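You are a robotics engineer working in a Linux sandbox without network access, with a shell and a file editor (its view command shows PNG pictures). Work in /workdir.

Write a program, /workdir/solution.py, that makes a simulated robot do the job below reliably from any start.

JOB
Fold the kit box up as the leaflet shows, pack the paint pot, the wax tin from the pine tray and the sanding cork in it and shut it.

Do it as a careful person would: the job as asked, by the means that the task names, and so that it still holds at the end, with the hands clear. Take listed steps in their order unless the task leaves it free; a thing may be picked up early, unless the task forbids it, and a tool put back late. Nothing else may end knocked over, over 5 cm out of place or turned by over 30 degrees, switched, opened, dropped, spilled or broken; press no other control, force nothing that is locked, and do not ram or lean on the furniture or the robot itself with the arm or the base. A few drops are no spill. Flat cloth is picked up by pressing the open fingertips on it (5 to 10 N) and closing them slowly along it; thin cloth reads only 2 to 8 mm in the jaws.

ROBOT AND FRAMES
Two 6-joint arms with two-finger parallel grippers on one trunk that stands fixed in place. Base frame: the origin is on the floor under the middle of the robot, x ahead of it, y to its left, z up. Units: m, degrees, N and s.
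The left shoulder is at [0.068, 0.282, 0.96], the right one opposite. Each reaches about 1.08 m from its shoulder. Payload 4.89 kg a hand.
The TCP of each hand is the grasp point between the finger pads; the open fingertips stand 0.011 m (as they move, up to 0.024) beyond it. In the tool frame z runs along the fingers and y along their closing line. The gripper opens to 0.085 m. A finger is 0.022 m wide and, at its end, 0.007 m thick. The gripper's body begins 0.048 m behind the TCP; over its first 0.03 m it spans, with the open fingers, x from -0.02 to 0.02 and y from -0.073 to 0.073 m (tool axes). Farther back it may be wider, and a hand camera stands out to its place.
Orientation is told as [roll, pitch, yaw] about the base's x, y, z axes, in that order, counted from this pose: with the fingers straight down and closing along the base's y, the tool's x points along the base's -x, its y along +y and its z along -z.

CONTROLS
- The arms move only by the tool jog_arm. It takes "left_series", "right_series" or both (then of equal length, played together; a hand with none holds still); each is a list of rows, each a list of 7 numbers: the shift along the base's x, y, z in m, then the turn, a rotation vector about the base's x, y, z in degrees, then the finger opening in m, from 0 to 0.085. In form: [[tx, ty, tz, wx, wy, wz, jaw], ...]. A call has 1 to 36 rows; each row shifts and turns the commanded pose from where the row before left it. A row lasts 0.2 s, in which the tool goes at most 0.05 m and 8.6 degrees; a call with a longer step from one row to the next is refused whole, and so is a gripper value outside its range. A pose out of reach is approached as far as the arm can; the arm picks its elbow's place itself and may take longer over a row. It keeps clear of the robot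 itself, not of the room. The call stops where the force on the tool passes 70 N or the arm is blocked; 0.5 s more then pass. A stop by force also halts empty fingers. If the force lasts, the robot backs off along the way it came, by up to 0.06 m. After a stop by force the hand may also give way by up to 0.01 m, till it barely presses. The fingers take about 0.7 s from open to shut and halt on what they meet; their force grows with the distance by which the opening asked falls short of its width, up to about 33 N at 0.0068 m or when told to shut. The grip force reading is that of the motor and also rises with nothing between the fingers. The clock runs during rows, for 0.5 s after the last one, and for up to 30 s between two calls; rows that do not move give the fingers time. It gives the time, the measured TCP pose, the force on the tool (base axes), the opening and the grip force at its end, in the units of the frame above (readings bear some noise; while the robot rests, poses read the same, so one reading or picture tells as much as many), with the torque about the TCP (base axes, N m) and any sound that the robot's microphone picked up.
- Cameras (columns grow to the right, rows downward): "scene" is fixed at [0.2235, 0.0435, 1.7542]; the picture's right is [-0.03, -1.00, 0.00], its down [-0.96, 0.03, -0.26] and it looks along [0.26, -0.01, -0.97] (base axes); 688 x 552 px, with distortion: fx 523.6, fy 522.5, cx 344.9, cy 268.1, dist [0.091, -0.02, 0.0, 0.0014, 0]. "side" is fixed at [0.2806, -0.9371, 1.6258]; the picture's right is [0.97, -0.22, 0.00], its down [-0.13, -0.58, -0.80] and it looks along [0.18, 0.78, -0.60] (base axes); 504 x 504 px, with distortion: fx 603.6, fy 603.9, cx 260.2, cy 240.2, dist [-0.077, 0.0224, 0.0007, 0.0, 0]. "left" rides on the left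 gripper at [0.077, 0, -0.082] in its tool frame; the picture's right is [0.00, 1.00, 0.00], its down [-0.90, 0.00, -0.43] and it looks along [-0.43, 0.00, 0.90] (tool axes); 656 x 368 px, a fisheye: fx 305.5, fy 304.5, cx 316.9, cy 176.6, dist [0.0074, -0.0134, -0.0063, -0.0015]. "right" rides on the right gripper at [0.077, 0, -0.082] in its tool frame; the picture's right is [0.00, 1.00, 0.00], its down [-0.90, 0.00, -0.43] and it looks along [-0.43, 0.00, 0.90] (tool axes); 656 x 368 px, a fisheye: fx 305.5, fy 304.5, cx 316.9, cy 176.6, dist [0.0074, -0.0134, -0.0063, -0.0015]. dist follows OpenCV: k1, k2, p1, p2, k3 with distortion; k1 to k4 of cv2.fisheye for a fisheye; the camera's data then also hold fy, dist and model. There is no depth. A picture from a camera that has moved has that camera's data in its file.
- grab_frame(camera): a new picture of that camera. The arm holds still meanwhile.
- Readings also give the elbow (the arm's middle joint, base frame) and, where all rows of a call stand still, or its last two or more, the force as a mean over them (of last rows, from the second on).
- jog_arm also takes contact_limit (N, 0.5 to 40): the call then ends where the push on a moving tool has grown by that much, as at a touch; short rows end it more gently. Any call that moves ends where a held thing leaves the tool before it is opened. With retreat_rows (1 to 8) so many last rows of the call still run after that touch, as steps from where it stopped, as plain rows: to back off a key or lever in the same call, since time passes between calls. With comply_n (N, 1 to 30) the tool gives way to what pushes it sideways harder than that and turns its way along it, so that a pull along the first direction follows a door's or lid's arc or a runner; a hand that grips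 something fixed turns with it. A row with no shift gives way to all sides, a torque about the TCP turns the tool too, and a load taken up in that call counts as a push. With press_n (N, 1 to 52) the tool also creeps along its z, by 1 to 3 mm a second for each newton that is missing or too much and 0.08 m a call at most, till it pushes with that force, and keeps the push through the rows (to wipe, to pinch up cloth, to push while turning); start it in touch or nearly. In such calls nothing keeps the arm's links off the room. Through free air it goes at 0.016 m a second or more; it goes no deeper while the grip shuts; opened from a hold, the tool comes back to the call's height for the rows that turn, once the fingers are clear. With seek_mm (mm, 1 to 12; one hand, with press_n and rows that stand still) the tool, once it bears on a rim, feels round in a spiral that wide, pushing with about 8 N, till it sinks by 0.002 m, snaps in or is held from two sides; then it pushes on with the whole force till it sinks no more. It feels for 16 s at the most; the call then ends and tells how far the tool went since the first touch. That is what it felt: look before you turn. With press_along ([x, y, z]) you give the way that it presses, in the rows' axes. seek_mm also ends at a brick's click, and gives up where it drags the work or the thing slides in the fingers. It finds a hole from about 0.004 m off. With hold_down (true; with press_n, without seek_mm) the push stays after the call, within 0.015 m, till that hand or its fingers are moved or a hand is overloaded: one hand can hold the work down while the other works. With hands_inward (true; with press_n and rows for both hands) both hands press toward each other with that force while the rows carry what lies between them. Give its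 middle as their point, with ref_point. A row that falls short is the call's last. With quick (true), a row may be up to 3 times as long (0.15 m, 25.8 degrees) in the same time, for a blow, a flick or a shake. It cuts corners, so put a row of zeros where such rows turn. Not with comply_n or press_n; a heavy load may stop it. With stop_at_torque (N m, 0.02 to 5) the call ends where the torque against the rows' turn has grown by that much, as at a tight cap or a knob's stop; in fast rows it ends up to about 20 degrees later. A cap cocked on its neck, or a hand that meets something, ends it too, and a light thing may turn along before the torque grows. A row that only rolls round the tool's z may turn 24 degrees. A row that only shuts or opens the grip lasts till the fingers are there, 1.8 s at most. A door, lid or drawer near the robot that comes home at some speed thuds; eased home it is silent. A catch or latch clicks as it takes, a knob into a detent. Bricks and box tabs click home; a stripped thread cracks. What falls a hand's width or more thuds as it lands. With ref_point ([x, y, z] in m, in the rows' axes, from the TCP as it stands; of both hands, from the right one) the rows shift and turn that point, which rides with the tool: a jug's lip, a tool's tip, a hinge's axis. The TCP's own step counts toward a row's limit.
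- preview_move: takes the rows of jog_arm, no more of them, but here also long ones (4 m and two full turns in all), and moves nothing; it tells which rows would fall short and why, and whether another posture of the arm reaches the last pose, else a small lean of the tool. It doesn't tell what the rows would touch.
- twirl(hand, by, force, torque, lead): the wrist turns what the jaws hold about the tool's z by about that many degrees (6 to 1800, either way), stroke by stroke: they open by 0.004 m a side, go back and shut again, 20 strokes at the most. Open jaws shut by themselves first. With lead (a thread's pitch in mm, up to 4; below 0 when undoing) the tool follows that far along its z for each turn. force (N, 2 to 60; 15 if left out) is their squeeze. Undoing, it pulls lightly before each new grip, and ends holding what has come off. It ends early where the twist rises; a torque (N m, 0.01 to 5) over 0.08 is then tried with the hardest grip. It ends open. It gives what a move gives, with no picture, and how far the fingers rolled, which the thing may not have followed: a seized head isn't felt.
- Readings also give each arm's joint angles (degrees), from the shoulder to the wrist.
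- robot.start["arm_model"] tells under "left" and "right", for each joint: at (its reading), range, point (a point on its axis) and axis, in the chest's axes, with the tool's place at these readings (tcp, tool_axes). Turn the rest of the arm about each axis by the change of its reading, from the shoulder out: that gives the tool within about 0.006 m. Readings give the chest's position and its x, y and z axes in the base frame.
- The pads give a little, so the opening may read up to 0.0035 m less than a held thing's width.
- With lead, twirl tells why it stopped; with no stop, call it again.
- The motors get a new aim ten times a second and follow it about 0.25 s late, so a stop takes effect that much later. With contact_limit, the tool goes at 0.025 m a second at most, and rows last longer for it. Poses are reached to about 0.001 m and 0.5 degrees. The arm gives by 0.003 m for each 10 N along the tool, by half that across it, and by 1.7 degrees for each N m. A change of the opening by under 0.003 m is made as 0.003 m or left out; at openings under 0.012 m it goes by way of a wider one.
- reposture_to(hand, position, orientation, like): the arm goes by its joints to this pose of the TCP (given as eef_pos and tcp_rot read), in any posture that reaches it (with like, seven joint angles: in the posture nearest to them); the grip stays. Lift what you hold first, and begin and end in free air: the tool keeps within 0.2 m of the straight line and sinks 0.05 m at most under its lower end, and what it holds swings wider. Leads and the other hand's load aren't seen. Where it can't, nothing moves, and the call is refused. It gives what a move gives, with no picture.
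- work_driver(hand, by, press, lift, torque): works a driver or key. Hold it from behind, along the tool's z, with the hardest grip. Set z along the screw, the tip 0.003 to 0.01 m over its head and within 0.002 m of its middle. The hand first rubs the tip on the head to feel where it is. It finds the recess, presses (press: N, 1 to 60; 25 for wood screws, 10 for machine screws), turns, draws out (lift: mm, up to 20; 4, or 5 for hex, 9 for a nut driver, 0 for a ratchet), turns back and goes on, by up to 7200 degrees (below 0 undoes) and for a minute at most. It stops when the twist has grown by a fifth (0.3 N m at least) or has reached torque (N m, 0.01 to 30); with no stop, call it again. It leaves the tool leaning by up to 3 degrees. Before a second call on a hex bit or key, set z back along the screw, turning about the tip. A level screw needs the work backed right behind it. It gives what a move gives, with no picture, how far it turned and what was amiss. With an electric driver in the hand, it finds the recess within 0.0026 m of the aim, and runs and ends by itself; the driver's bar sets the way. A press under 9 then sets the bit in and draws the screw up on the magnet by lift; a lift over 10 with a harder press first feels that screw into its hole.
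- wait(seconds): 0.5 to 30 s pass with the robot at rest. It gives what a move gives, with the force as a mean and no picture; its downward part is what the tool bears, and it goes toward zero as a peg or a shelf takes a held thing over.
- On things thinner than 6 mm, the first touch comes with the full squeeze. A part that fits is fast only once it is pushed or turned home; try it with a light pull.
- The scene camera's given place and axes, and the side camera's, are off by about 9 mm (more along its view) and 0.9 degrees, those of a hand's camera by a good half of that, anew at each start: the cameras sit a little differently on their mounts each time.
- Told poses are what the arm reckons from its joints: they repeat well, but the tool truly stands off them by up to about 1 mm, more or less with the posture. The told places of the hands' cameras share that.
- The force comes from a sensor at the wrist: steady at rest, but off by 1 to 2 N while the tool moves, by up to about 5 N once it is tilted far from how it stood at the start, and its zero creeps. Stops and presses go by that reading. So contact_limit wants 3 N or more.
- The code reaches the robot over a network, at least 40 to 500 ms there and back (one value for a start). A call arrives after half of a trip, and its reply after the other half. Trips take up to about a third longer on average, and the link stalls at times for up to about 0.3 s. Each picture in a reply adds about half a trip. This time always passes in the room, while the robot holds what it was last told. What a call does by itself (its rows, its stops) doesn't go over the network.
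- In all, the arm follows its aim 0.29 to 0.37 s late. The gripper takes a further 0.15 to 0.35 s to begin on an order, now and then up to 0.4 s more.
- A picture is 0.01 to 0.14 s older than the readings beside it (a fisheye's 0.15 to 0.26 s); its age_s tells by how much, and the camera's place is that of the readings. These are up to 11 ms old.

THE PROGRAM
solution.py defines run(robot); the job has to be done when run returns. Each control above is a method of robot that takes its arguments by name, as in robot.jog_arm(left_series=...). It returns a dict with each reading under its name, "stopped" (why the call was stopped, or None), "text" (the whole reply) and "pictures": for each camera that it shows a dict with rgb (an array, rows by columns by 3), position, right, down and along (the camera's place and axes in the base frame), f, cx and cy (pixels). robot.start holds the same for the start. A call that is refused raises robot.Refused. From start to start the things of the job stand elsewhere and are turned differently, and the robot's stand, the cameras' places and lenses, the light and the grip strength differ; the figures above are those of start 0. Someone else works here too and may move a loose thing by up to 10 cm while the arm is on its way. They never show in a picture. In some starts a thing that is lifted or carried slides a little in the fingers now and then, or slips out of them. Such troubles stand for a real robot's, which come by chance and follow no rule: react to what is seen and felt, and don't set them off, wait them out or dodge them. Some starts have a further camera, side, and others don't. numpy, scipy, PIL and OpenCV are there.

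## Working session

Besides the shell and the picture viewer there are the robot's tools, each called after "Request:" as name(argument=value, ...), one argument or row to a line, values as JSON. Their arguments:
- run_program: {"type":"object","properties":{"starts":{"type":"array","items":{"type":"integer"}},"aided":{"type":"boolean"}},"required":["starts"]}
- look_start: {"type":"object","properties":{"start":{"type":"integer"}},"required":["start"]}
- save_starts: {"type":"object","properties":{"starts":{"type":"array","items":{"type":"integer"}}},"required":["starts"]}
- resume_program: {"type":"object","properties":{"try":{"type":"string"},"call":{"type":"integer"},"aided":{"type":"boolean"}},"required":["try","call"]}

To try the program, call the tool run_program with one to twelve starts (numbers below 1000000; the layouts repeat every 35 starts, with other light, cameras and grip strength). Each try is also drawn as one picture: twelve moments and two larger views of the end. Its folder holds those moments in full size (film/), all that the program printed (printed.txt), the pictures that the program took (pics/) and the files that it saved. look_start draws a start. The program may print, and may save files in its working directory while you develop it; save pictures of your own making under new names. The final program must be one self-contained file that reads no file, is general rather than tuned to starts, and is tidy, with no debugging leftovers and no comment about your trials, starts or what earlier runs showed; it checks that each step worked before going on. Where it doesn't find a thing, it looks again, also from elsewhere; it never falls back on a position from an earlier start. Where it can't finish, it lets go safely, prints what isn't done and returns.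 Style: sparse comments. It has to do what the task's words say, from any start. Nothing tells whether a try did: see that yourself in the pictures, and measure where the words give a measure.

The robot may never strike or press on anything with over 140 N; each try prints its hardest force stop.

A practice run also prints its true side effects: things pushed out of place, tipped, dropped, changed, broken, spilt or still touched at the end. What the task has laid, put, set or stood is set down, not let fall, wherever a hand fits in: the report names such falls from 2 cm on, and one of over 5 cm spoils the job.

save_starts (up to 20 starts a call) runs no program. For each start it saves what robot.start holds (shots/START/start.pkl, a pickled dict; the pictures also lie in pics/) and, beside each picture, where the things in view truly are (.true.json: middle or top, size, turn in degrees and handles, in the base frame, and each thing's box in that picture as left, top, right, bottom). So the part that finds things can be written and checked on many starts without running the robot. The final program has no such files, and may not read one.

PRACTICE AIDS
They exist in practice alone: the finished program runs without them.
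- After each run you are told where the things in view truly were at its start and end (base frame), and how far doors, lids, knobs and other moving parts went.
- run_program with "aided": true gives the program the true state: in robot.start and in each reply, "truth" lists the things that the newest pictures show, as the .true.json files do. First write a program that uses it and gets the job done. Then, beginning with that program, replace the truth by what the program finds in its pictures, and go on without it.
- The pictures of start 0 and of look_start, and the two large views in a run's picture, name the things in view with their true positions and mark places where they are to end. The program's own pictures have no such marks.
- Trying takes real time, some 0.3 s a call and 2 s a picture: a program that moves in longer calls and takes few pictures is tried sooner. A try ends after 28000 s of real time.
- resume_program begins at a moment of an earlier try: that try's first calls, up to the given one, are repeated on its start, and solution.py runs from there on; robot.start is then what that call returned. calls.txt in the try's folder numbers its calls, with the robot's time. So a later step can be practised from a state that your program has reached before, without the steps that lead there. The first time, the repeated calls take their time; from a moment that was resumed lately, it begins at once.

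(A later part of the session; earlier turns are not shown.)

```bash
cd /workdir && cat p2.py p3.py
```

```text
# ---------------------------------------------------------------- the arms

HANDS = ('left', 'right')
HAND_AT = {1: 'left', -1: 'right'}
TIP_X, TIP_Y = 11, 7


def tool(toward=0, lean=0, yaw=0):
    """Fingers down, turned by yaw, then with the hand leaning toward that heading."""
    return turn(V(-sin(toward), cos(toward), 0) * lean) @ turn(Z * yaw) @ DOWN


def finger_reach(jaw):
    """How far the fingertips stand beyond the TCP."""
    return np.sqrt(57.15**2 - (jaw / 2 - 5.5)**2) - 32.9


def between(a, b):
    return Rotation.from_matrix(b @ a.T).as_rotvec(degrees=True)


class Arms:
    """Moves the hands along waypoints (fingertips' middle, orientation, opening) given in a frame."""

    def __init__(self, robot):
        self.robot, self.reading = robot, dict(robot.start)
        self.frame = Box((0, 0, TABLE), 0)
        self.jaw = {hand: min(85, self.opening(hand)) for hand in HANDS}
        self.aim = {hand: self.pose(hand) for hand in HANDS}
        self.clicks, self.carrying = 0, False

    def call(self, control, **arguments):
        try:
            reply = getattr(self.robot, control)(**arguments)
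        except self.robot.Refused as refusal:
            raise Trouble(f'{control} was refused: {refusal}')
        self.reading.update(reply)
        self.clicks += sum(line.count('click') for line in reply['text'].split('\n') if line.startswith('heard'))
        return reply

    def wait(self, seconds):
        self.call('wait', seconds=seconds)

    def opening(self, hand):
        return 1000 * self.reading[hand + '_opening']

    def pose(self, hand):
        R = Rotation.from_euler('xyz', self.reading[hand + '_tcp_rot'], degrees=True).as_matrix() @ DOWN
        return 1000 * V(*self.reading[hand + '_eef_pos']), R

    def force(self, hand):
        return V(*self.reading[hand + '_contact_force']) @ self.frame.axes

    def tip(self, hand, aimed=False):
        tcp, R = self.aim[hand] if aimed else self.pose(hand)
        return self.frame.local(tcp + R[:, 2] * finger_reach(self.jaw[hand]))

    def here(self, hand, shift=(0, 0, 0), jaw=None):
        return self.tip(hand) + shift, self.frame.axes.T @ self.aim[hand][1], self.jaw[hand] if jaw is None else jaw

    def resync(self, hand):
        tcp, R = self.pose(hand)
        give = (V(*self.reading[hand + '_contact_force']) @ R) * (0.15, 0.15, 0.3)
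        self.aim[hand] = tcp - R @ give, R

    def subdivide(self, goals, step):
        now = {hand: (self.aim[hand][0] + self.aim[hand][1][:, 2] * finger_reach(self.jaw[hand]), self.aim[hand][1], self.jaw[hand])
               for hand in goals[0]}
        fine = []
        for goal in goals:
            moves = {hand: (goal[hand][0] - tip, between(R, goal[hand][1]), goal[hand][2] - jaw) for hand, (tip, R, jaw) in now.items()}
            count = max(int(np.ceil(max(np.linalg.norm(shift) / step, np.linalg.norm(spin) / 8, 1) - 1e-6))
                        for shift, spin, _ in moves.values())
            for share in np.arange(1, count + 1) / count:
                fine.append({hand: (now[hand][0] + shift * share, turn(spin * share) @ now[hand][1], now[hand][2] + widen * share)
                             for hand, (shift, spin, widen) in moves.items()})
            now = goal
        return fine

    def rows(self, hand, goals):
        rows = []
        for goal in goals:
            tip, R, jaw = goal[hand]
            tcp = tip - R[:, 2] * finger_reach(jaw)
            row = np.r_[(tcp - self.aim[hand][0]) / 1000, between(self.aim[hand][1], R), np.clip(jaw / 1000, 0, 0.085)]
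            rows.append(row.tolist())
            self.aim[hand], self.jaw[hand] = (tcp, R), jaw
        return rows

    def go(self, ways, step=34, **options):
        """Plays the waypoints of one or both hands. True if a contact_limit ended the move."""
        axes, origin = self.frame.axes, self.frame.origin
        todo = []
        for i in range(max(map(len, ways.values()))):
            points = {hand: way[min(i, len(way) - 1)] for hand, way in ways.items()}
            todo.append({hand: (origin + axes @ tip, axes @ R, jaw) for hand, (tip, R, jaw) in points.items()})
        for hand in ways:
            if np.linalg.norm(self.force(hand)) < 2.5 and np.linalg.norm(self.pose(hand)[0] - self.aim[hand][0]) > 1.5:
                self.aim[hand] = self.pose(hand)
        behind = False
        while todo:
            fine = self.subdivide(todo, step)
            stop = self.call('jog_arm', **{hand + '_series': self.rows(hand, fine[:36]) for hand in ways}, **options)['stopped']
            row = re.search(r'row (\d+)', stop or '')
            done = min(int(row.group(1)) if row else 36, len(fine))
            lag = max(np.linalg.norm(self.pose(hand)[0] - self.aim[hand][0]) - np.linalg.norm(self.force(hand)) / 2 for hand in ways)
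            todo = fine[done:]
            if stop or 'press_n' in options or lag > 6:
                for hand in ways:
                    self.resync(hand)
                    self.jaw[hand] = fine[done - 1][hand][2]
            if stop and 'contact_limit' in options and 'changed by' in stop:
                return True
            if stop and ('left the tool' not in stop or self.carrying):
                raise Trouble(stop)
            if lag > 6 and 'press_n' not in options:
                if behind and not stop:
                    raise Trouble(f'the hand fell short by {lag:.0f} mm')
                todo, behind = fine[done - 1:], not stop
        return False

    def move(self, hand, way, step=34, **options):
        return self.go({hand: way}, step, **options)

    def press(self, hand, way, newtons):
        self.move(hand, way, press_n=newtons, press_along=[0, 0, -1], hold_down=True)

    def rise(self, hand, height, jaw=None):
        self.move(hand, [self.here(hand, Z * max(0, height - self.tip(hand)[2]), jaw)])

    def hand_outline(self, hand):
        """Corners of the two fingers, in the base frame."""
        tcp, R = self.pose(hand)
        jaw = self.opening(hand)
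        corners = [(x, y, finger_reach(jaw) + z) for x in (-14, 14) for y, z in ((-2, 2), (10, 2), (-2, -50), (17, -50))]
        return [tcp + ((V(*corners) + Y * jaw / 2) * (1, side, 1)) @ R.T for side in (1, -1)]


# ---------------------------------------------------------------- shapes that the fingers follow

def ray(angle):
    return V(cos(angle), 0, sin(angle))


def on_inner_wall(wall, roll, r):
    """A point on the inner wall's outer face, with the front wall raised and the rest rolled over."""
    mirror = V(-1, 1, 1)
    return (V(69.5, 0, 0.8) + 53 * ray(wall) + 4.8 * ray(wall + roll / 2) + r * ray(wall + roll) + 0.8 * ray(wall + roll - 90)) * mirror


def on_lid(wall, slope, r, out=0.8):
    """A point r from the lid's crease and 'out' from its middle plane; slope counts from the table."""
    return V(69.5, 0, 0.8) + 53.1 * ray(wall) + r * ray(slope) + out * ray(slope - 90)


def sweep(hinge, out, length, first, last):
    """Where an upright fingertip goes to fold a panel from one angle to another."""
    tips = []
    for angle in span(first, last, 7):
        along = out * cos(angle) + Z * sin(angle)
        if angle <= 90:
            tips.append(hinge + length * along - 12 * Z + 1.2 * out)
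        else:
            tips.append(hinge + 0.8 * Z + (length - 13) * along + 0.8 * (out * sin(angle) - Z * cos(angle)))
    return [tip + TIP_X * out for tip in tips]


def behind_lid(slope):
    """The closed hand against the outside of the lid, on the lid's way from open to shut."""
    slopes = (25, 50, 90, 105, 120, 137, 150, 182)
    wall = np.interp(slope, slopes, (25, 44, 80, 89, 89.5, 89.5, 89.5, 89.5))
    r = np.interp(slope, slopes, (108, 110, 112, 112, 102, 82, 58, 56))
    lean = np.interp(slope, slopes, (30, 28, 25, 25, 25, 27, 40, 30))
    heights = np.arange(0, 110, 0.5)
    widths = np.interp(heights, [0, 5.9, 6, 38, 55, 70], [7, 7, 12.5, 14, 33, 38])
    skin = np.vstack([s * widths[:, None] * ray(180 - lean) + heights[:, None] * ray(90 - lean) for s in (1, -1)])
    skin = skin[skin @ ray(slope) + r <= 132]
    return on_lid(wall, slope, r) - ray(slope - 90) * (skin @ ray(slope - 90)).min(), tool(0, lean, 90), 0


def on_flap(slope, bend, lean):
    """The closed hand, with a corner of its tip on the outside of the lid's flap."""
    crease, R = on_lid(89.5, slope, 132.1, 0), tool(180, lean)
    r = min(37, (crease[2] - 61) / max(-sin(slope + bend), 0.1))
    return crease + r * ray(slope + bend) + 0.8 * ray(slope + bend - 90) + TIP_X * R[:, 0], R, 0


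def rolling(wall, roll, r, lean, jaw=None, gap=0):
    """The open hand with one finger on the inner wall; without 'jaw', the other backs the front wall."""
    point = on_inner_wall(wall, roll, r)
    jaw = max(0, (point[0] + 71) / cos(lean)) if jaw is None else jaw
    return point - ray(lean) * (jaw / 2 + gap) - 30 * Y, tool(180, lean, 90), jaw


def on_wing(wall, lid, jaw, back=0):
    R = tool(0, 35 - wall - lid)
    return on_lid(wall, wall + lid, 66, -27) - 81.3 * Y - R[:, 2] * back, R, jaw


def footprint(box, *more):
    """What of the box, and of the given points, needs room low over the table."""
    upright = Box((0, 0, 0), 0, box.bends)
    points = upright.rim()[0][upright.kinds()[0]][::3]
    return np.vstack([points[points[:, 2] < 30, :2], PANELS['floor'].outline, *more])


# ---------------------------------------------------------------- the job

class Job:
    def __init__(self, robot):
        self.arms = Arms(robot)
        self.mounts = {camera: np.zeros(6) for camera in ('scene', 'side', 'left', 'right')}
        self.box = Box((480, 190, TABLE), 0)
        self.table, self.places = None, {}

    @property
    def box(self):
        return self.arms.frame

    @box.setter
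    def box(self, box):
        self.arms.frame = box

    def in_base(self, x, y, height, yaw=0, jaw=85):
        return self.box.local(V(x, y, self.box.origin[2] + height)), tool(yaw=yaw - self.box.yaw), jaw

    def park(self):
        places = {'left': (430, 390), 'right': (450, -420)}
        ways = {}
        for hand in HANDS:
            lift = Z * max(0, 230 - self.arms.tip(hand)[2])
            ways[hand] = [self.arms.here(hand, lift), self.in_base(*places[hand], 320)]
        self.arms.go(ways)

    def stand_by(self, hand, yaw=0, jaw=0):
        x, y = self.box.origin[:2]
        self.arms.rise(hand, 130)
        self.arms.move(hand, [self.in_base(x + 30, min(y + 230, 410) if hand == 'left' else y - 280, 170, yaw, jaw)])

    # ------------------------------------------------------------ looking

    def view(self, camera):
        if camera in HANDS:
            self.arms.wait(0.5)
        view = View(camera, self.arms.call('grab_frame', camera=camera)['pictures'][camera], self.mounts[camera])
        for hand in HANDS:
            for finger in self.arms.hand_outline(hand):
                view.cover(finger)
        return view

    def find_near(self, view, around, twist, slack):
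        x, y = self.box.origin[:2]
        steps = span(-around, around, 1.2 * slack)
        return find_box(view, self.box, x + steps, y + steps, self.box.yaw + span(-twist, twist, 0.4 * slack), slack)

    def look(self, hand, scans=()):
        view = self.view(hand)
        self.box = measure(view, self.box, dict(scans))
        return view

    def expect(self, bends):
        self.box = self.box.but(bends)

    def overlook(self, hand):
        """Finds the box from high above, also if it has been moved."""
        middle = self.box.origin + self.box.axes @ V(60, 0, 0)
        self.arms.rise(hand, 210)
        self.arms.move(hand, [self.in_base(max(middle[0] - 30, 370), min(middle[1], 390), 230)])
        view = self.view(hand)
        self.box = fit([view], self.find_near(view, 130, 24, 6), (3, 2))
        if agreement([view], self.box)[0] < 0.5:
            raise Trouble('the box was not found')
        return view

    def locate(self):
        """Finds the box anywhere on the table."""
        self.park()
        for camera in ('scene', 'side', 'left'):
            if camera == 'left':
                self.arms.move('left', [self.in_base(450, 200, 330)])
            elif camera not in self.arms.robot.start['pictures']:
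                continue
            view = self.view(camera)
            self.box = find_box(view, self.box, span(280, 700, 12), span(-50, 470, 12), np.arange(0, 360, 5), 10)
            if agreement([view], self.box, slack=1.5)[0] > 0.62:
                break
        self.overlook('left')

    def calibrate(self, hand):
        """Learns how a hand's camera sits on its mount, from views of the flat blank."""
        self.mounts[hand] = np.zeros(6)
        views = [self.overlook(hand)]
        x, y, _ = self.box.origin + self.box.axes @ V(50, 0, 0)
        x, y = max(x, 400), np.clip(y + 50, 100, 290) if hand == 'left' else y - 70
        for dx, dy, yaw, height in ((0, 110, 0, 120), (0, 40, -80, 130), (60, 0, 0, 90), (0, -40, 80, 130), (0, -110, 0, 120)):
            self.arms.move(hand, [self.in_base(x + dx, y + dy, height, yaw)])
            views.append(self.view(hand))
        self.box = fit(views, self.box, (14, 7, 3, 1.5), cameras=(hand,))
        if min(agreement([view], self.box)[0] for view in views) < 0.6:
            raise Trouble(f"the {hand} camera's views of the blank do not agree")
        self.mounts[hand] = views[0].mount

    def feel_table(self):
        x, y, _ = self.box.origin
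        tip, R, _ = self.in_base(x, min(y, 390), 20)
        self.arms.move('left', [(tip + 60 * Z, R, 0), (tip, R, 0)])
        if not self.arms.move('left', [(tip - 40 * Z, R, 0)], 2, contact_limit=5):
            raise Trouble('the table was not felt')
        self.box = self.box.but(shift=Z * (self.arms.tip('left')[2] - CARD))

    def survey(self):
        self.locate()
        self.feel_table()
        self.calibrate('left')
        self.park()
        view = self.view('scene')
        seen = self.find_near(view, 50, 4, 8)
        view.mount = view.mount + np.r_[(self.box.origin - seen.origin) @ view.told[1], 0, 0, 0]
        fit([view], self.box, (10, 5, 3), cameras=('scene',), still=True)
        self.mounts['scene'] = view.mount
        front, tray = find_front_edge(view, self.box.origin[2]), find_tray(view, self.box.origin[2])
        if front is None or tray is None:
            raise Trouble("the tray or the table's edge was not found")
        self.table = Table(front, find_far_things(view, self.box, front), tray)

    # ------------------------------------------------------------ placing and holding the box

    def place(self, wish, yaw, room, carry):
        """Brings the box to the clear place nearest to the wish; 'room' is what the fingers will need."""
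        outline = footprint(self.box, *room)
        for attempt in range(6):
            goal = self.table.spot(outline, wish, yaw)
            clear = self.table.crowding(outline, self.box.origin[None, :2], self.box.yaw)[0] < 10
            if np.linalg.norm(self.box.origin[:2] - goal) < (20 if clear else 6) and abs(wrap(self.box.yaw - yaw)) < 5:
                return
            self.park()
            if not attempt:
                tray = find_tray(self.view('scene'), self.box.origin[2])
                self.table.tray = self.table.tray if tray is None else tray
                self.overlook('left')
                continue
            if not self.draw_out():
                way = self.table.way(footprint(self.box), self.box, goal, yaw)
                carry([Box((*place, self.box.origin[2]), angle, self.box.bends) for place, angle in way])
            self.overlook('left')
        raise Trouble('the box did not go to its place')

    def along(self, stations, tip, R, jaw):
        return [(self.box.local(box.origin + box.axes @ tip), turn(Z * (box.yaw - self.box.yaw)) @ R, jaw) for box in stations]

    def drag(self, stations):
        """Slides the flat card under the open fingertips, by the panel that is least likely to slip."""
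        grips = [(V(0, 0, 0), 0, 108), (V(277, 0, 0), 0, 73)]
        for s in (1, -1):
            grips.append((V(188, s * 96, 0), 90, 60))
            if self.box.bends['side', s] < 10:
                grips.append((V(0, s * 110, 0), 90, 72))
        turns = np.radians(np.abs(np.diff([box.yaw for box in [self.box] + stations])))

        def cost(grip):
            tip, _, spread = grip
            path = np.array([box.origin + box.axes @ tip for box in [self.box] + stations])
            travel = np.linalg.norm(np.diff(path, axis=0), axis=1) + 0.01
            strain = np.hypot(travel, turns * spread**2 / 46) / np.hypot(travel, turns * spread)
            x, y = path[:, 0], path[:, 1]
            room = np.min([x - max(300, self.table.front + 60), np.interp(y, *self.table.far) - 70 - x,
                           420 - y, np.hypot(x - 60, y - 420) - 310])
            return 100 * (np.maximum(strain - 1.05, 0) * turns).sum() + 3 * max(0, -room) + 0.002 * np.linalg.norm(tip)

        arms, (tip, yaw, _) = self.arms, min(grips, key=cost)
        halfway = (self.box.yaw + stations[-1].yaw) / 2
        R = tool(yaw=wrap(halfway + yaw, 180) - halfway)
        arms.rise('left', 110)
        arms.move('left', [(tip + 110 * Z, R, 85), (tip + 7 * Z, R, 85)])
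        if not arms.move('left', [(tip - 5 * Z, R, 85)], 2, contact_limit=4):
            raise Trouble('the card was not felt')
        tip = tip + Z * (arms.tip('left')[2] - 9)
        arms.move('left', [(tip, R, 85)] * 2 + self.along(stations, tip, R, 85), 12)
        self.box = stations[-1]
        arms.rise('left', 110)

    def draw_out(self):
        """Where the tray stands on the blank, holds the tray by its far rim and draws the blank out."""
        tray, outline = self.table.tray, footprint(self.box)
        if outside(tray, self.box.origin[:2] + outline @ flat_turn(self.box.yaw).T).min() > 3 or self.box.bends['front wall'] > 20:
            return False
        goal = self.table.spot(outline, self.box.origin[:2], self.box.yaw)
        rims = (tray + np.roll(tray, 1, 0)) / 2
        outward = unit(rims - tray.mean(0))
        far = (outward @ (goal - self.box.origin[:2])).argmin()
        tip, R, _ = self.in_base(*(rims[far] + outward[far]), 0, (heading(outward[far]) + 200) % 360 - 20)
        self.hold('right', *tip[:2], R, 15, height=12)
        self.drag([Box((*goal, self.box.origin[2]), self.box.yaw)])
        self.stand_by('right')
        return True

    def tow(self, stations):
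        arms, tip, R = self.arms, V(-67.1, 0, 32), tool(yaw=90)
        arms.rise('left', 130)
        arms.move('left', [(tip + 90 * Z, R, 22), (tip, R, 22), (tip, R, 0)])
        if not 3 < arms.opening('left') < 10:
            raise Trouble('the front wall is not in the fingers')
        arms.move('left', [(tip, R, 0)] + self.along(stations, tip, R, 0), 14)
        self.box = stations[-1]
        arms.move('left', [(tip, R, 22)] * 3 + [(tip + 90 * Z, R, 22)])

    def hold(self, hand, u, v, R, newtons=38, height=CARD):
        """Pins the card with a closed fingertip, without pushing it sideways."""
        arms = self.arms
        if np.linalg.norm(arms.tip(hand) - (u, v, height)) < 9 and arms.force(hand)[2] > newtons - 12:
            return
        arms.rise(hand, 100)
        arms.move(hand, [(V(u, v, 100), R, 0), (V(u, v, height + 6), R, 0)])
        idle, shift = arms.force(hand), V(0, 0, 0)
        for rows in (5, 3, 3, 3):
            arms.press(hand, [(arms.tip(hand, True) + shift, R, 0)] * rows, newtons)
            push = arms.force(hand) - idle
            shift = push * (1, 1, 0) / 4
            if np.hypot(*push[:2]) < 3 and push[2] > newtons - 8:
                break
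        if push[2] < newtons / 2 or arms.tip(hand)[2] > height + 8:
            raise Trouble('the card is not held down')

    # ------------------------------------------------------------ folding

    def pry(self, hand, hinge, out, length, R, top=72):
        """Lifts a flat panel by pressing on its cut edge and carrying the edge up along its arc."""
        arms, start = self.arms, hinge + out * (length + TIP_X + 5)
        arms.rise(hand, 90)
        arms.move(hand, [(start + 90 * Z, R, 0), (start + 5 * Z, R, 0)])
        idle = arms.force(hand)
        if not arms.move(hand, [(start - 6 * Z, R, 0)], 2, contact_limit=4):
            raise Trouble('no table beside the card')
        start[2] = arms.tip(hand)[2] - 0.7
        aim = start - out * 7
        arms.move(hand, [(start, R, 0), (aim, R, 0)], 3)
        for _ in range(5):
            push = (arms.force(hand) - idle) @ out
            if push > 12:
                break
            aim = aim - out * min(3, (14 - push) / 3.3)
            arms.move(hand, [(aim, R, 0)], 1.5)
        felt = arms.tip(hand)
        radius = length - max((felt - aim) @ out, 3.5)
        hinge = hinge + out * ((felt - hinge) @ out - TIP_X - length)
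        arc = [hinge + out * TIP_X + (out * cos(a) + Z * sin(a)) * radius + Z * felt[2] for a in span(0, top, 6)[1:]]
        away = [arc[-1] + 8 * Z + 6 * out, hinge + out * (length + 17) + Z * (length + 6), hinge + out * (length + 17) + Z * 90]
        arms.move(hand, [(tip, R, 0) for tip in arc])
        arms.move(hand, [(tip, R, 0) for tip in away])

    def crease(self, hand, name, hinge, out, length, R, least, top, dwell):
        """Bends a panel past its place until, let go, it rests at 'least' or more."""
        arms, lookout = self.arms, hinge + out * 45 + 95 * Z
        arms.rise(hand, 95)
        for attempt in range(7):
            arms.move(hand, [(lookout, R, 85)])
            self.look(hand, {name: span(0, 110, 2)})
            bend = self.box.bends[name]
            if bend >= least:
                return
            arms.move(hand, [(lookout, R, 0)] * 3)
            if bend < 22:
                self.pry(hand, hinge, out, length, R)
                self.expect({name: 35})
                continue
            top += min(least + 2 - bend, 6) * (bend > least - 12 and attempt > 1)
            tips = sweep(hinge, out, length, max(bend - 16, 18), top)
            first = tips[0] + 4 * out
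            arms.move(hand, [(tip, R, 0) for tip in [first * (1, 1, 0) + 80 * Z, first] + tips])
            arms.wait(dwell)
            back = sweep(hinge, out, length, top, 92) + [hinge + out * 45 + Z * (length - 9), lookout]
            arms.move(hand, [(tip, R, 0) for tip in back])
            self.expect({name: least + 4})
        raise Trouble(f'the {name} does not stay bent')

    def hold_floor_for(self, s):
        worker, holder = HAND_AT[s], HAND_AT[-s]
        for hand in HANDS:
            self.arms.rise(hand, 110)
        self.arms.move(worker, [(V(0, s * 150, 115), tool(yaw=-90 * s), 0)])
        self.hold(holder, 0, -s * 25, tool(-90 * s, 18, 90 * s))

    def place_for_walls(self):
        self.place((max(465, self.table.front + 225), 160), 0, [(-10, -175), (10, -175), (-205, -15)], self.drag)

    def lay_out(self):
        self.place_for_walls()
        self.park()
        self.calibrate('right')

    def raise_sides(self):
        self.place_for_walls()
        for s in (1, -1):
            if self.box.bends['side', s] < 80:
                self.hold_floor_for(s)
                self.crease(HAND_AT[s], ('side', s), V(0, s * 83.5, 0), s * Y, 53, tool(yaw=-90 * s), 80, 145, 6.5)

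    def fold_ear(self, s, e, top):
        """Turns an ear in with one finger while the other backs the side, then pinches its crease."""
        arms, hand, height = self.arms, HAND_AT[s], 32
        splay = 1 / np.tan(np.radians(self.box.bends['side', s] + 2))
        hinge = V(e * 67.3, s * (83.5 + (height + 8) * splay), height)

        def on_ear(angle, across, slack=0):
            normal = V(e * sin(angle), s * cos(angle), 0)
            thickness = TIP_X * abs(normal @ np.cross(across, Z)) + TIP_Y / 2 * abs(normal @ across)
            return hinge + 36 * V(e * cos(angle), -s * sin(angle), 0) + normal * (thickness + 1 + slack)

        def wrench(angle, slack=0):
            across = e * X
            for _ in range(4):
                thickness = TIP_X * abs(across[0]) + TIP_Y / 2 * abs(across[1])
                outer, inner = on_ear(angle, across, slack), V(e * 26, s * (82.5 + height * splay - slack - thickness), height)
                across = unit(outer - inner)
            return (outer + inner) / 2, tool(yaw=wrap(heading(across * e) - 90 * s)), min(85, np.linalg.norm(outer - inner) - TIP_Y)

        def lifted(waypoint):
            return waypoint[0] + 60 * Z, *waypoint[1:]

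        if self.box.bends['ear', s, e] < 35:
            arms.move(hand, [lifted(wrench(-8, 6))])
            arms.move(hand, [wrench(-8, 6)] + [wrench(angle) for angle in span(0, 100, 8)], 15)
            arms.move(hand, [wrench(angle, 3) for angle in (80, 60, 40)] + [wrench(25, 6), lifted(wrench(25, 6))])
        way = [(on_ear(angle, Y) + s * 46 * Y, tool(), 85) for angle in span(20, 115, 12)]
        arms.move(hand, [lifted(way[0])] + way)
        gap = 47 * np.tan(np.radians(180 - top)) + 2
        arms.move(hand, [(V(e * 31.3, hinge[1] + s * (1.5 - gap / 2), height), tool(), gap)] * 16, 3)
        arms.move(hand, way[-1:], 4)
        arms.move(hand, way[-2:2:-1] + [lifted(way[3])])

    def turn_ears_in(self):
        self.place_for_walls()
        for s in (-1, 1):
            hand, lookout = HAND_AT[s], (V(0, s * 95, 130), tool(yaw=-60 * s), 85)
            ears = {('ear', s, e): span(-10, 130, 3) for e in (-1, 1)}
            if min(self.box.bends[name] for name in ears) > 80:
                continue
            self.hold_floor_for(s)
            for top in (154, 160, 165, None):
                self.arms.move(hand, [lookout])
                self.look(hand, ears)
                short = [e for e in (-1, 1) if self.box.bends['ear', s, e] <= 80]
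                if short and not top:
                    raise Trouble('an ear does not stay in')
                if not short:
                    break
                for e in short:
                    self.fold_ear(s, e, top)
                    self.expect({('ear', s, e): 89})
```

```bash
cd /workdir && cat p4.py dev.py full.sh mk.sh st.py; cat ed.py
```

```text
    def measure_front(self):
        """Whether the front wall stands rolled in; else its bend, and the roll beyond it, are measured."""
        self.arms.rise('right', 125)
        self.arms.move('right', [(V(-125, -50, 130), tool(yaw=70), 85)])
        view = self.view('right')
        rolled = fit([view], self.box.but(dict.fromkeys(WALLS, UPRIGHT)), (10, 4, 2))
        if self.box.bends['front wall'] > 20 and agreement([view], rolled, ['wall top'])[0] > 0.45:
            self.box = rolled
            return True
        self.box = measure(view, self.box, {'front wall': span(0, 96, 2), 'inner wall': span(0, 182, 2)})
        return False

    def lift_front(self, roll):
        """Pushes the inner wall's edge back with an upright finger, which takes the front wall along."""
        arms, R = self.arms, tool()
        stages = [(0, angle) for angle in span(min(roll - 10, 40), 50, 8)] + [(angle, 50 + min(angle, 15)) for angle in span(0, 88, 6)[1:]]
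        tips = [on_inner_wall(wall, roll, 52.7) - 14 * Z if wall + roll < 90 else on_inner_wall(wall, roll, 38) for wall, roll in stages]
        tips = [tip - V(TIP_X, 15, 0) for tip in tips]
        first = tips[0] - 4 * X
        arms.move('right', [(tip, R, 0) for tip in [first * (1, 1, 0) + 125 * Z, first] + tips])
        arms.wait(2)
        arms.move('right', [(V(-110, -15, 115), R, 0), (V(-165, -15, 130), R, 0)])

    def roll_front(self, wall, roll):
        """Rolls the inner wall over into the box, and pinches it against the front wall."""
        arms = self.arms
        if roll < 85:
            tip, R, jaw = rolling(min(wall - 5, 40), min(roll - 10, 20), 40, 25, 85, 9)
            arms.move('right', [(tip + (-15, 0, 60), R, jaw), (tip, R, jaw)])
            stages = ((55, 25, 25), (70, 30, 25), (82, 35, 22), (88, 40, 18), (89, 50, 14), (89, 60, 10), (89, 75, 10))
            arms.move('right', [rolling(wall, roll, 40, lean, 85, 7) for wall, roll, lean in stages], 10)
        else:
            R = tool(180, 25, 90)
            way = [(V(u, -30, z) + 42.5 * ray(25), R, 85) for u, z in ((-128, 100), (-128, 36), (-71, 42))]
            arms.move('right', way, 12)
        way = [rolling(89, 90, 42, 10, 65)]
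        way += [rolling(89, roll, np.interp(roll, (130, 140), (42, 36)), np.interp(roll, (100, 150), (10, 0))) for roll in span(100, 168, 10)]
        arms.move('right', way + [(V(-66.8, -30, 22), tool(yaw=90), 8)], 5)

    def seat_tabs(self):
        """Presses the wall's top down while the pinch eases, so that the tabs go into their slots."""
        arms, R, pinch = self.arms, tool(90, 20, -90), V(-66.8, -30, 22)
        for depth in (48, 45, 45):
            arms.move('right', [(pinch, tool(yaw=90), 0)], 5)
            if not 4 < arms.opening('right') < 10:
                raise Trouble('the front wall is not in the fingers')
            if arms.tip('left')[0] > -55:
                arms.rise('left', 90)
                arms.move('left', [(V(20, 50, 100), tool(90, 20, -120), 0), (V(-66.8, 40, 85), R, 0)])
            arms.move('left', [(V(-66.8, 40, 65), R, 0)])
            arms.move('left', [(V(-66.8, 40, depth), R, 0)], 2)
            arms.move('right', [(pinch - 8 * Z, tool(yaw=90), 0)] * 2, 2)
            arms.move('right', [(pinch - 8 * Z, tool(yaw=90), 15)] * 3)
            arms.move('left', [(V(-66.8, 40, 75), R, 0)])
            if arms.clicks >= 2:
                break
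        arms.move('right', [(pinch - 8 * Z, tool(yaw=90), 26)] * 2)
        self.stand_by('left')
        self.expect({('side', 1): 86, ('side', -1): 86})

    def lock_front(self):
        if self.box.bends['front wall'] < 80:
            self.place_for_walls()
        self.stand_by('left')
        for _ in range(9):
            if self.measure_front() and self.arms.clicks:
                return
            wall, roll = self.box.bends['front wall'], self.box.bends['wall top'] + self.box.bends['inner wall']
            self.arms.clicks = 0
            self.hold('left', 35, 20, tool(90, 15, -155))
            if wall > 25:
                self.roll_front(wall, roll)
                self.seat_tabs()
            elif roll > 20:
                self.lift_front(roll)
                self.expect({'front wall': 41})
            else:
                self.pry('right', V(-125, -15, 0), -X, 55, tool(), 78)
                self.expect({'inner wall': 34})
        raise Trouble('the tabs did not lock')

    def crease_lid(self):
        """Sets the creases of the flap and the wings while the table still backs the lid."""
        arms = self.arms
        self.place((max(380, self.table.front + 90), 175), 0, [(330, -10), (205, -168), (205, 168)], self.tow)
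        if self.box.bends['flap'] < 42:
            self.stand_by('right')
            self.hold('left', 150, 32, tool(90, 20, -90))
            self.crease('right', 'flap', V(254.7, -10, 0), X, 45.3, tool(), 42, 98, 0.5)
        for s in (-1, 1):
            if self.box.bends['wing', s] < 84:
                worker, holder = HAND_AT[s], HAND_AT[-s]
                for hand in HANDS:
                    arms.rise(hand, 110)
                arms.move(worker, [(V(205, s * 150, 115), tool(yaw=-90 * s), 0)])
                self.hold(holder, 195, -s * 35, tool(-90 * s, 15, 90 * s))
                self.crease(worker, ('wing', s), V(205, s * 80, 0), s * Y, 46, tool(yaw=-90 * s), 84, 148, 6)

    def raise_back(self):
        """Swings the back wall and the lid up by the folded wing."""
        arms = self.arms
        for hand in HANDS:
            arms.rise(hand, 130)
        for top in (88, 89, 89, None):
            arms.move('right', [(V(130, -150, 200), tool(yaw=60), 85)])
            self.look('right', {'back wall': span(0, 80, 2)})
            wall, lid = self.box.bends['back wall'], self.box.bends['lid']
            if wall > 26:
                return self.stand_by('left')
            if not top:
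                raise Trouble('the back wall does not stay up')
            self.hold('left', -25, 30, tool(90, 15, -90), 25)
            arms.move('right', [on_wing(wall, lid, 30, 90)])
            arms.move('right', [on_wing(wall, lid, 30)], 20)
            arms.move('right', [on_wing(wall, lid, 0)])
            if 0.7 < arms.opening('right') < 5:
                arms.move('right', [on_wing(angle, lid - angle / 20, 0) for angle in span(wall, top, 4)])
                arms.wait(5)
                wall, lid = 54, lid - 2.7
                arms.move('right', [on_wing(angle, lid + 2.7 - angle / 20, 0) for angle in span(top, wall, 4)])
            arms.move('right', [on_wing(wall, lid, 30)] * 3 + [on_wing(wall, lid, 30, 55)])
            arms.move('right', [arms.here('right', (0, -80, 20))])
            self.expect({'back wall': 35})

    # ------------------------------------------------------------ packing

    def floor_at(self, place):
        """The height of what a thing at this place stands on."""
        return 4 if outside(self.table.tray, place) < 15 else CARD if self.in_box(place) else 0

    def in_box(self, place):
        return outside(PANELS['floor'].outline, self.box.local(V(*place, 0))[:2]) < -10

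    def spot_item(self, item, view, near, around):
        _, place, _ = item.find(view, near, self.box.origin[2] + self.floor_at(near), around)
        return item.find(view, place, self.box.origin[2] + self.floor_at(place), 10)

    def search_item(self, item):
        """Looks for a thing where it was last seen, then over the tray, the box and the table."""
        tray = self.table.tray
        along = heading(max(tray[1] - tray[0], tray[2] - tray[1], key=np.linalg.norm))
        stations = [(self.places.get(item, tray.mean(0)), wrap(along + 90, 180)), (tray.mean(0), wrap(along, 180)), (self.box.origin[:2], 0)]
        stations += [(V(self.table.front + x, y), 0) for y in (30, -170) for x in (110, 310)]
        self.arms.rise('right', 130)
        for near, yaw in stations:
            self.arms.move('right', [self.in_base(*(near + flat_turn(yaw) @ V(-10, 0)), 170, yaw)])
            view = self.view('right')
            found = {other: self.spot_item(other, view, near, 170) for other in ITEMS}
            self.places.update({other: place for other, (score, place, _) in found.items() if score > 0.5})
            if found[item][0] > 0.5:
                return found[item][1:]
        raise Trouble(f'the {item.name} was not found')

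    def grasp_yaw(self, item, place, yaw):
        """The hand's turn that leaves the fingers most room."""
        if not item.rim:
            return wrap(yaw, 180)
        others = np.array([at for other, at in self.places.items() if other is not item] + [place + 500])

        def room(yaw):
            fingers = place + np.outer((1, -1), flat_turn(yaw)[:, 1]) * (item.width / 2 + 14)
            gap = np.linalg.norm(fingers[:, None] - others, axis=2).min()
            walls = -outside(PANELS['floor'].outline, self.box.local(np.c_[fingers, (0, 0)])[:, :2]).max()
            return min(gap, 62, walls + 40 if self.in_box(place) else 62) - 0.02 * abs(yaw)

        return max(np.arange(-90, 91, 5), key=room)

    def pick(self, item, place, yaw):
        """Takes the thing, after a last look from close above. True if it is in the fingers."""
        arms, wide = self.arms, item.width + (12 if self.in_box(place) else 20)
        for _ in range(4):
            arms.move('right', [self.in_base(*place, 80, self.grasp_yaw(item, place, yaw), 85)])
            score, seen, yaw = self.spot_item(item, self.view('right'), place, 60)
            if score < 0.5:
                return False
            place, moved = seen, np.linalg.norm(seen - place)
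            self.places[item] = place
            if moved < 10:
                break
        floor = self.floor_at(place)
        tip, R, _ = self.in_base(*place, floor + 9.5, self.grasp_yaw(item, place, yaw))
        arms.move('right', [(tip + (60 if self.in_box(place) else 24) * Z, R, wide)])
        if not arms.move('right', [(tip, R, wide)], 5, contact_limit=6):
            arms.move('right', [(tip, R, item.width - 8)])
            if -5 < arms.opening('right') - item.width < 3:
                return True
        arms.move('right', [arms.here('right', jaw=wide)] * 3)
        return False

    def set_down(self, item):
        arms = self.arms
        arms.carrying = False
        arms.move('right', [arms.here('right', -Z * (arms.tip('right')[2] - 4))], 4, contact_limit=4)
        arms.move('right', [arms.here('right', 0.6 * Z, item.width + 7)] * 3)
        arms.move('right', [arms.here('right', 85 * Z)], 25)

    def carry(self, item):
        """Carries the thing low, over the side wall and down to its spot; on trouble it is put back."""
        arms, jaw = self.arms, item.width - 8
        start, R, _ = arms.here('right')
        low = [(start + 38 * Z, R, jaw), (V(0, -140, 50), tool(), jaw)] if start[1] < -140 else [(start + 70 * Z, R, jaw)]
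        over = (item.spot + 82 * Z, tool(), jaw)
        arms.carrying = True
        try:
            arms.move('right', low + [(low[-1][0] * (1, 1, 0) + 82 * Z, tool(), jaw), over], 25)
            self.look('right')
            arms.move('right', [over, (item.spot + 36 * Z, tool(), jaw)], 15)
        except Trouble:
            arms.carrying = False
            arms.wait(1)
            if arms.opening('right') < item.width - 6:
                print(f'The {item.name} left the fingers; looking for it.')
                self.places[item] = arms.pose('right')[0][:2]
                return
            arms.rise('right', 82)
            arms.move('right', [(start * (1, 1, 0) + 82 * Z, R, jaw), (start + 25 * Z, R, jaw)], 25)
            self.set_down(item)
            raise
        self.places[item] = arms.pose('right')[0][:2]
        self.set_down(item)

    def is_packed(self, item):
        """Whether the thing lies flat on the box's floor, clear of where the wings and the flap come down."""
        for u, yaw in ((10, 0), (-15, 40)):
            self.arms.move('right', [(V(u, 0, 140), tool(yaw=yaw), 85)])
            score, place, _ = item.find(self.look('right'), self.box.origin[:2], self.box.origin[2] + CARD, 70)
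            if score > 0.45:
                self.places[item] = place
                return np.linalg.norm(self.box.local(V(*place, 0))[:2] - item.spot[:2]) < 9
        return False

    def pack(self):
        self.stand_by('left')
        for item in ITEMS:
            for _ in range(6):
                if item in self.places and self.in_box(self.places[item]) and self.is_packed(item):
                    break
                if self.pick(item, *self.search_item(item)):
                    self.carry(item)
            else:
                raise Trouble(f'the {item.name} is not packed')

    # ------------------------------------------------------------ shutting

    def lid_slope(self):
        arms = self.arms
        arms.rise('left', 170)
        arms.move('left', [(V(-90, 0, 200), tool(), 85)])
        self.look('left', {'lid': span(16, 184, 1), 'flap': span(36, 100, 2)})
        return self.box.bends['back wall'] + self.box.bends['lid']

    def shut(self):
        """Pushes the lid over from behind while the other hand first steadies the box, then guides the flap in."""
        arms = self.arms
        if self.box.bends['back wall'] < 70:
            self.place((max(430, self.table.front + 110), 175), -90, [(u, v) for u in (150, 260) for v in (-30, 30)], self.tow)
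        for attempt in range(4):
            slope = self.lid_slope()
            if slope > 176:
                return self.park()
            tip, R, _ = behind_lid(min(slope - 6, 150))
            arms.rise('right', 200)
            if slope < 137:
                steady = tool(180, 30)
                arms.move('left', [(V(-90, 0, 120), steady, 70), (V(-67, 0, 64), steady, 70)])
                arms.press('left', [(V(-67, 0, 64), steady, 70)] * 5, 18)
                arms.move('right', [(V(tip[0] + 50, 0, 200), R, 0), (tip + (50, 0, 50), R, 0), (tip + 25 * X, R, 0)])
                arms.move('right', [behind_lid(angle) for angle in span(slope - 6, 137, 5)], 20)
                arms.move('left', [(V(-78, 0, 68), steady, 70), (V(-125, 0, 100), steady, 70)])
            else:
                arms.move('right', [(tip + (40, 0, 110), R, 0), (tip + (10, 0, 20), R, 0)])
            arms.move('left', [(V(-135, 0, 140), tool(), 0)])
            arms.move('right', [behind_lid(angle) for angle in span(min(max(slope - 6, 137), 150), 150, 3)], 8)
            tip, R, _ = on_flap(150, 40, 5)
            arms.move('left', [(tip + (-3, 0, 18), R, 0)])
            arms.move('left', [on_flap(150, bend, 5) for bend in span(40, 112, 6)], 6)
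            slopes = span(150, 168, 2)
            arms.go({'left': [on_flap(angle, np.interp(angle, (158, 168), (112, 104)), 5 + (angle - 150) / 2) for angle in slopes],
                     'right': [behind_lid(angle) for angle in slopes]}, 3)
            arms.move('left', [arms.here('left', (-35, 0, 10))], 8)
            arms.move('right', [behind_lid(angle) for angle in span(168, 182, 2)], 3)
            arms.wait(10)
            arms.move('right', [arms.here('right', (4, 0, 12))], 4)
            arms.move('right', [arms.here('right', (120, 0, 110))])
            self.expect({'back wall': UPRIGHT, 'lid': 91, 'flap': 88})
        raise Trouble('the lid does not stay shut')

    # ------------------------------------------------------------ after trouble

    def let_go(self):
        """Opens a pinch, draws both hands straight back and parks them."""
        arms = self.arms
        for hand in HANDS:
            arms.resync(hand)
            jaw = arms.opening(hand)
            if jaw > arms.jaw[hand] + 0.7:
                arms.move(hand, [arms.here(hand, jaw=min(jaw + 14, 85))] * 4)
            tip, R, jaw = arms.here(hand)
            arms.move(hand, [(tip - 40 * R[:, 2], R, jaw)], 10)
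        self.park()

    def recover(self):
        self.let_go()
        known = self.box
        try:
            self.locate()
        except Trouble:
            self.box = known


def run(robot):
    job = Job(robot)
    steps = [('finding the box', job.survey), ('laying it out', job.lay_out), ('raising the sides', job.raise_sides),
             ('turning the ears in', job.turn_ears_in), ('locking the front wall', job.lock_front),
             ('folding the flap and wings', job.crease_lid), ('raising the back wall', job.raise_back),
             ('packing', job.pack), ('shutting the lid', job.shut)]
    for i, (what, step) in enumerate(steps):
        for attempt in range(4):
            try:
                if attempt:
                    job.recover()
                step()
                break
            except Trouble as trouble:
                print(f'Trouble with {what}: {trouble}')
        else:
            try:
                job.let_go()
            except Trouble as trouble:
                print(f'Trouble with letting go: {trouble}')
            print('Not done: ' + ', '.join(name for name, _ in steps[i:]) + '.')
            return
    print('The box is folded, packed and shut.')


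# ================= dev only
import pickle,time,traceback
np.set_printoptions(suppress=True,precision=1,linewidth=200)
NAMES={'kit box '+k:v for k,v in {'front wall':'front wall','wall top':'wall top','inner wall':'inner wall','back wall':'back wall','lid':'lid','lid flap':'flap'}.items()}
for s_,w in((1,'left'),(-1,'right')):
    NAMES[f'kit box {w} side']=('side',s_); NAMES[f'kit box {w} lid wing']=('wing',s_)
    NAMES[f'kit box {w} back ear']=('ear',s_,1); NAMES[f'kit box {w} front ear']=('ear',s_,-1)
SCANS={}
_look=Job.look
def look(self,hand,scans=()):
    SCANS.update(dict(scans))
    try: return _look(self,hand,scans)
    finally: SCANS.clear()
Job.look=look
def short(n): return n.replace(' wall','').replace('wall ','') if isinstance(n,str) else n[0][0]+'RL'[n[1]>0]+('fb'[n[2]>0] if len(n)>2 else '')
TRUE={}; LOG=dict(n=0,job=None,views=0)
_call=Arms.call
def call(self,control,**k):
    r=_call(self,control,**k); LOG['n']+=1
    tr=r.get('truth')
    if tr:
        for t in (tr['things'] if isinstance(tr,dict) else tr): TRUE[t['name']]=dict(t,at=LOG['n'])
    extra=[l for l in r['text'].split('\n') if l.startswith('heard')]
    st=r.get('stopped') or ''
    if extra or (st and 'changed by' not in st and 'left the tool' not in st): say(control,st[:110],extra)
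    return r
Arms.call=call
def say(*a):
    with open('log.txt','a') as f: print(f"[{LOG['n']} {LOG['job'].arms.reading['time_s']:.0f}s]",*a,file=f)
def true_box():
    t=TRUE.get('kit box') or TRUE.get('kit box inside')
    if not t: return None
    return Box((*(1000*np.array(t.get('centre') or t['top'])[:2]),740),t['yaw']+90,{NAMES[k]:v['now'] for k,v in TRUE.items() if k in NAMES})
def report(job,what):
    b,t=job.box,true_box(); s=f'{what} {b.origin[0]:.0f},{b.origin[1]:.0f},{wrap(b.yaw):.0f}'
    if t: s+=f' err {(b.origin-t.origin)[0]:.1f},{(b.origin-t.origin)[1]:.1f},{wrap(b.yaw-t.yaw):.1f}'
    for n in PANELS:
        e=b.bends[n]; tv=t.bends[n] if t else e
        if (abs(e-LOG.get(n,0))>4 or abs(e-tv)>5) and not (b.locked and n in WALLS): s+=f' {short(n)}={e:.0f}'+(f'({tv:.0f})' if t else ''); LOG[n]=e
    say(s)
_view=Job.view
def view(self,camera):
    v=_view(self,camera); t=true_box(); LOG['views']+=1
    pickle.dump(dict(camera=camera,pic=v.lens,mount=v.mount,clear=v.clear>0.5,box=(self.box.origin,self.box.yaw,self.box.bends),true=t and (t.origin,t.yaw,t.bends),things=dict(TRUE),scans=dict(SCANS),by=traceback.extract_stack()[-2].name),open(f"v{LOG['n']:03d}.pkl",'wb'))
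    return v
Job.view=view
def traced(name,after):
    if not hasattr(Job,name): return
    f=getattr(Job,name)
    def g(self,*a,**k):
        LOG['job']=self
        try: r=f(self,*a,**k)
        except Trouble as e:
            if not getattr(e,'told',0): say('TROUBLE in',name,e,'tips',self.arms.tip('left'),self.arms.tip('right')); e.told=1
            raise
        after(self,name,a); return r
    setattr(Job,name,g)
def state(j,name,a):
    say('==',name); t=j.table
    pickle.dump(dict(n=LOG['n'],box=(j.box.origin.tolist(),j.box.yaw,j.box.bends),mounts={k:v.tolist() for k,v in j.mounts.items()},table=(float(t.front),[x.tolist() for x in t.far],t.tray.tolist())),open(f'state_{name}.pkl','wb'))
for n in('look','overlook'): traced(n,lambda j,n,a:report(j,n[:4]+a[0][0]))
traced('calibrate',lambda j,n,a:(report(j,'calib'),say(a[0],j.mounts[a[0]].round(1),'z',j.box.origin[2].round(1))))
for n in('survey','lay_out','raise_sides','turn_ears_in','lock_front','crease_lid','raise_back','pack','shut'): traced(n,state)
traced('spot_item',lambda j,n,a:None)
def packed(j,n,a):
    it=a[0]; t=TRUE.get(it.name); say(n,it.name,j.places.get(it),'true',t and (1000*np.array(t['centre']),t.get('tilt')),'open',round(j.arms.opening('right'),1))
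for n in('pick','is_packed'): traced(n,packed)
for n in('pry','hold','drag','tow','fold_ear','lift_front','roll_front','seat_tabs','carry'): traced(n,lambda j,n,a:None)
_init=Job.__init__
def init(self,robot): _init(self,robot); LOG['job']=self
Job.__init__=init
for n in('recover','let_go','locate'): traced(n,lambda j,n,a:say('--',n))
def resumed(robot,S):
    j=Job(robot); LOG['n']=S['n']; j.arms.clicks=2*(S['box'][2]['front wall']==UPRIGHT); j.box=Box(*S['box']); j.mounts={k:np.array(v) for k,v in S['mounts'].items()}
    f,far,tr=S['table']; j.table=Table(f,[np.array(x) for x in far],np.array(tr))
    for h in HANDS: j.arms.resync(h)
    return j
#!/bin/sh
cat p1.py p2.py p3.py p4.py dev.py > solution.py; python3 -c "import ast;ast.parse(open('solution.py').read())"
#!/bin/sh
cat p1.py p2.py p3.py p4.py dev.py s.py e.py > solution.py 2>/dev/null; python3 -c "import ast;ast.parse(open('solution.py').read())"
import sys,pickle,glob
d=glob.glob(f'runs/{sys.argv[1]}*')[0]; S=pickle.load(open(f'{d}/state_{sys.argv[2]}.pkl','rb'))
import numpy as np
S['box']=(S['box'][0],float(S['box'][1]),{k:float(v) for k,v in S['box'][2].items()})
open('s.py','w').write('S='+repr(S)+'\n'); print(d.split('/')[1],'call',S['n'])
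def sub(f,a,b):
    s=open(f).read(); assert s.count(a)==1,(f,s.count(a),a[:60]); open(f,'w').write(s.replace(a,b))
def cut(f,a,b,new):
    s=open(f).read(); i=s.index(a); j=s.index(b,i) if b else len(s); open(f,'w').write(s[:i]+new+s[j:])
```

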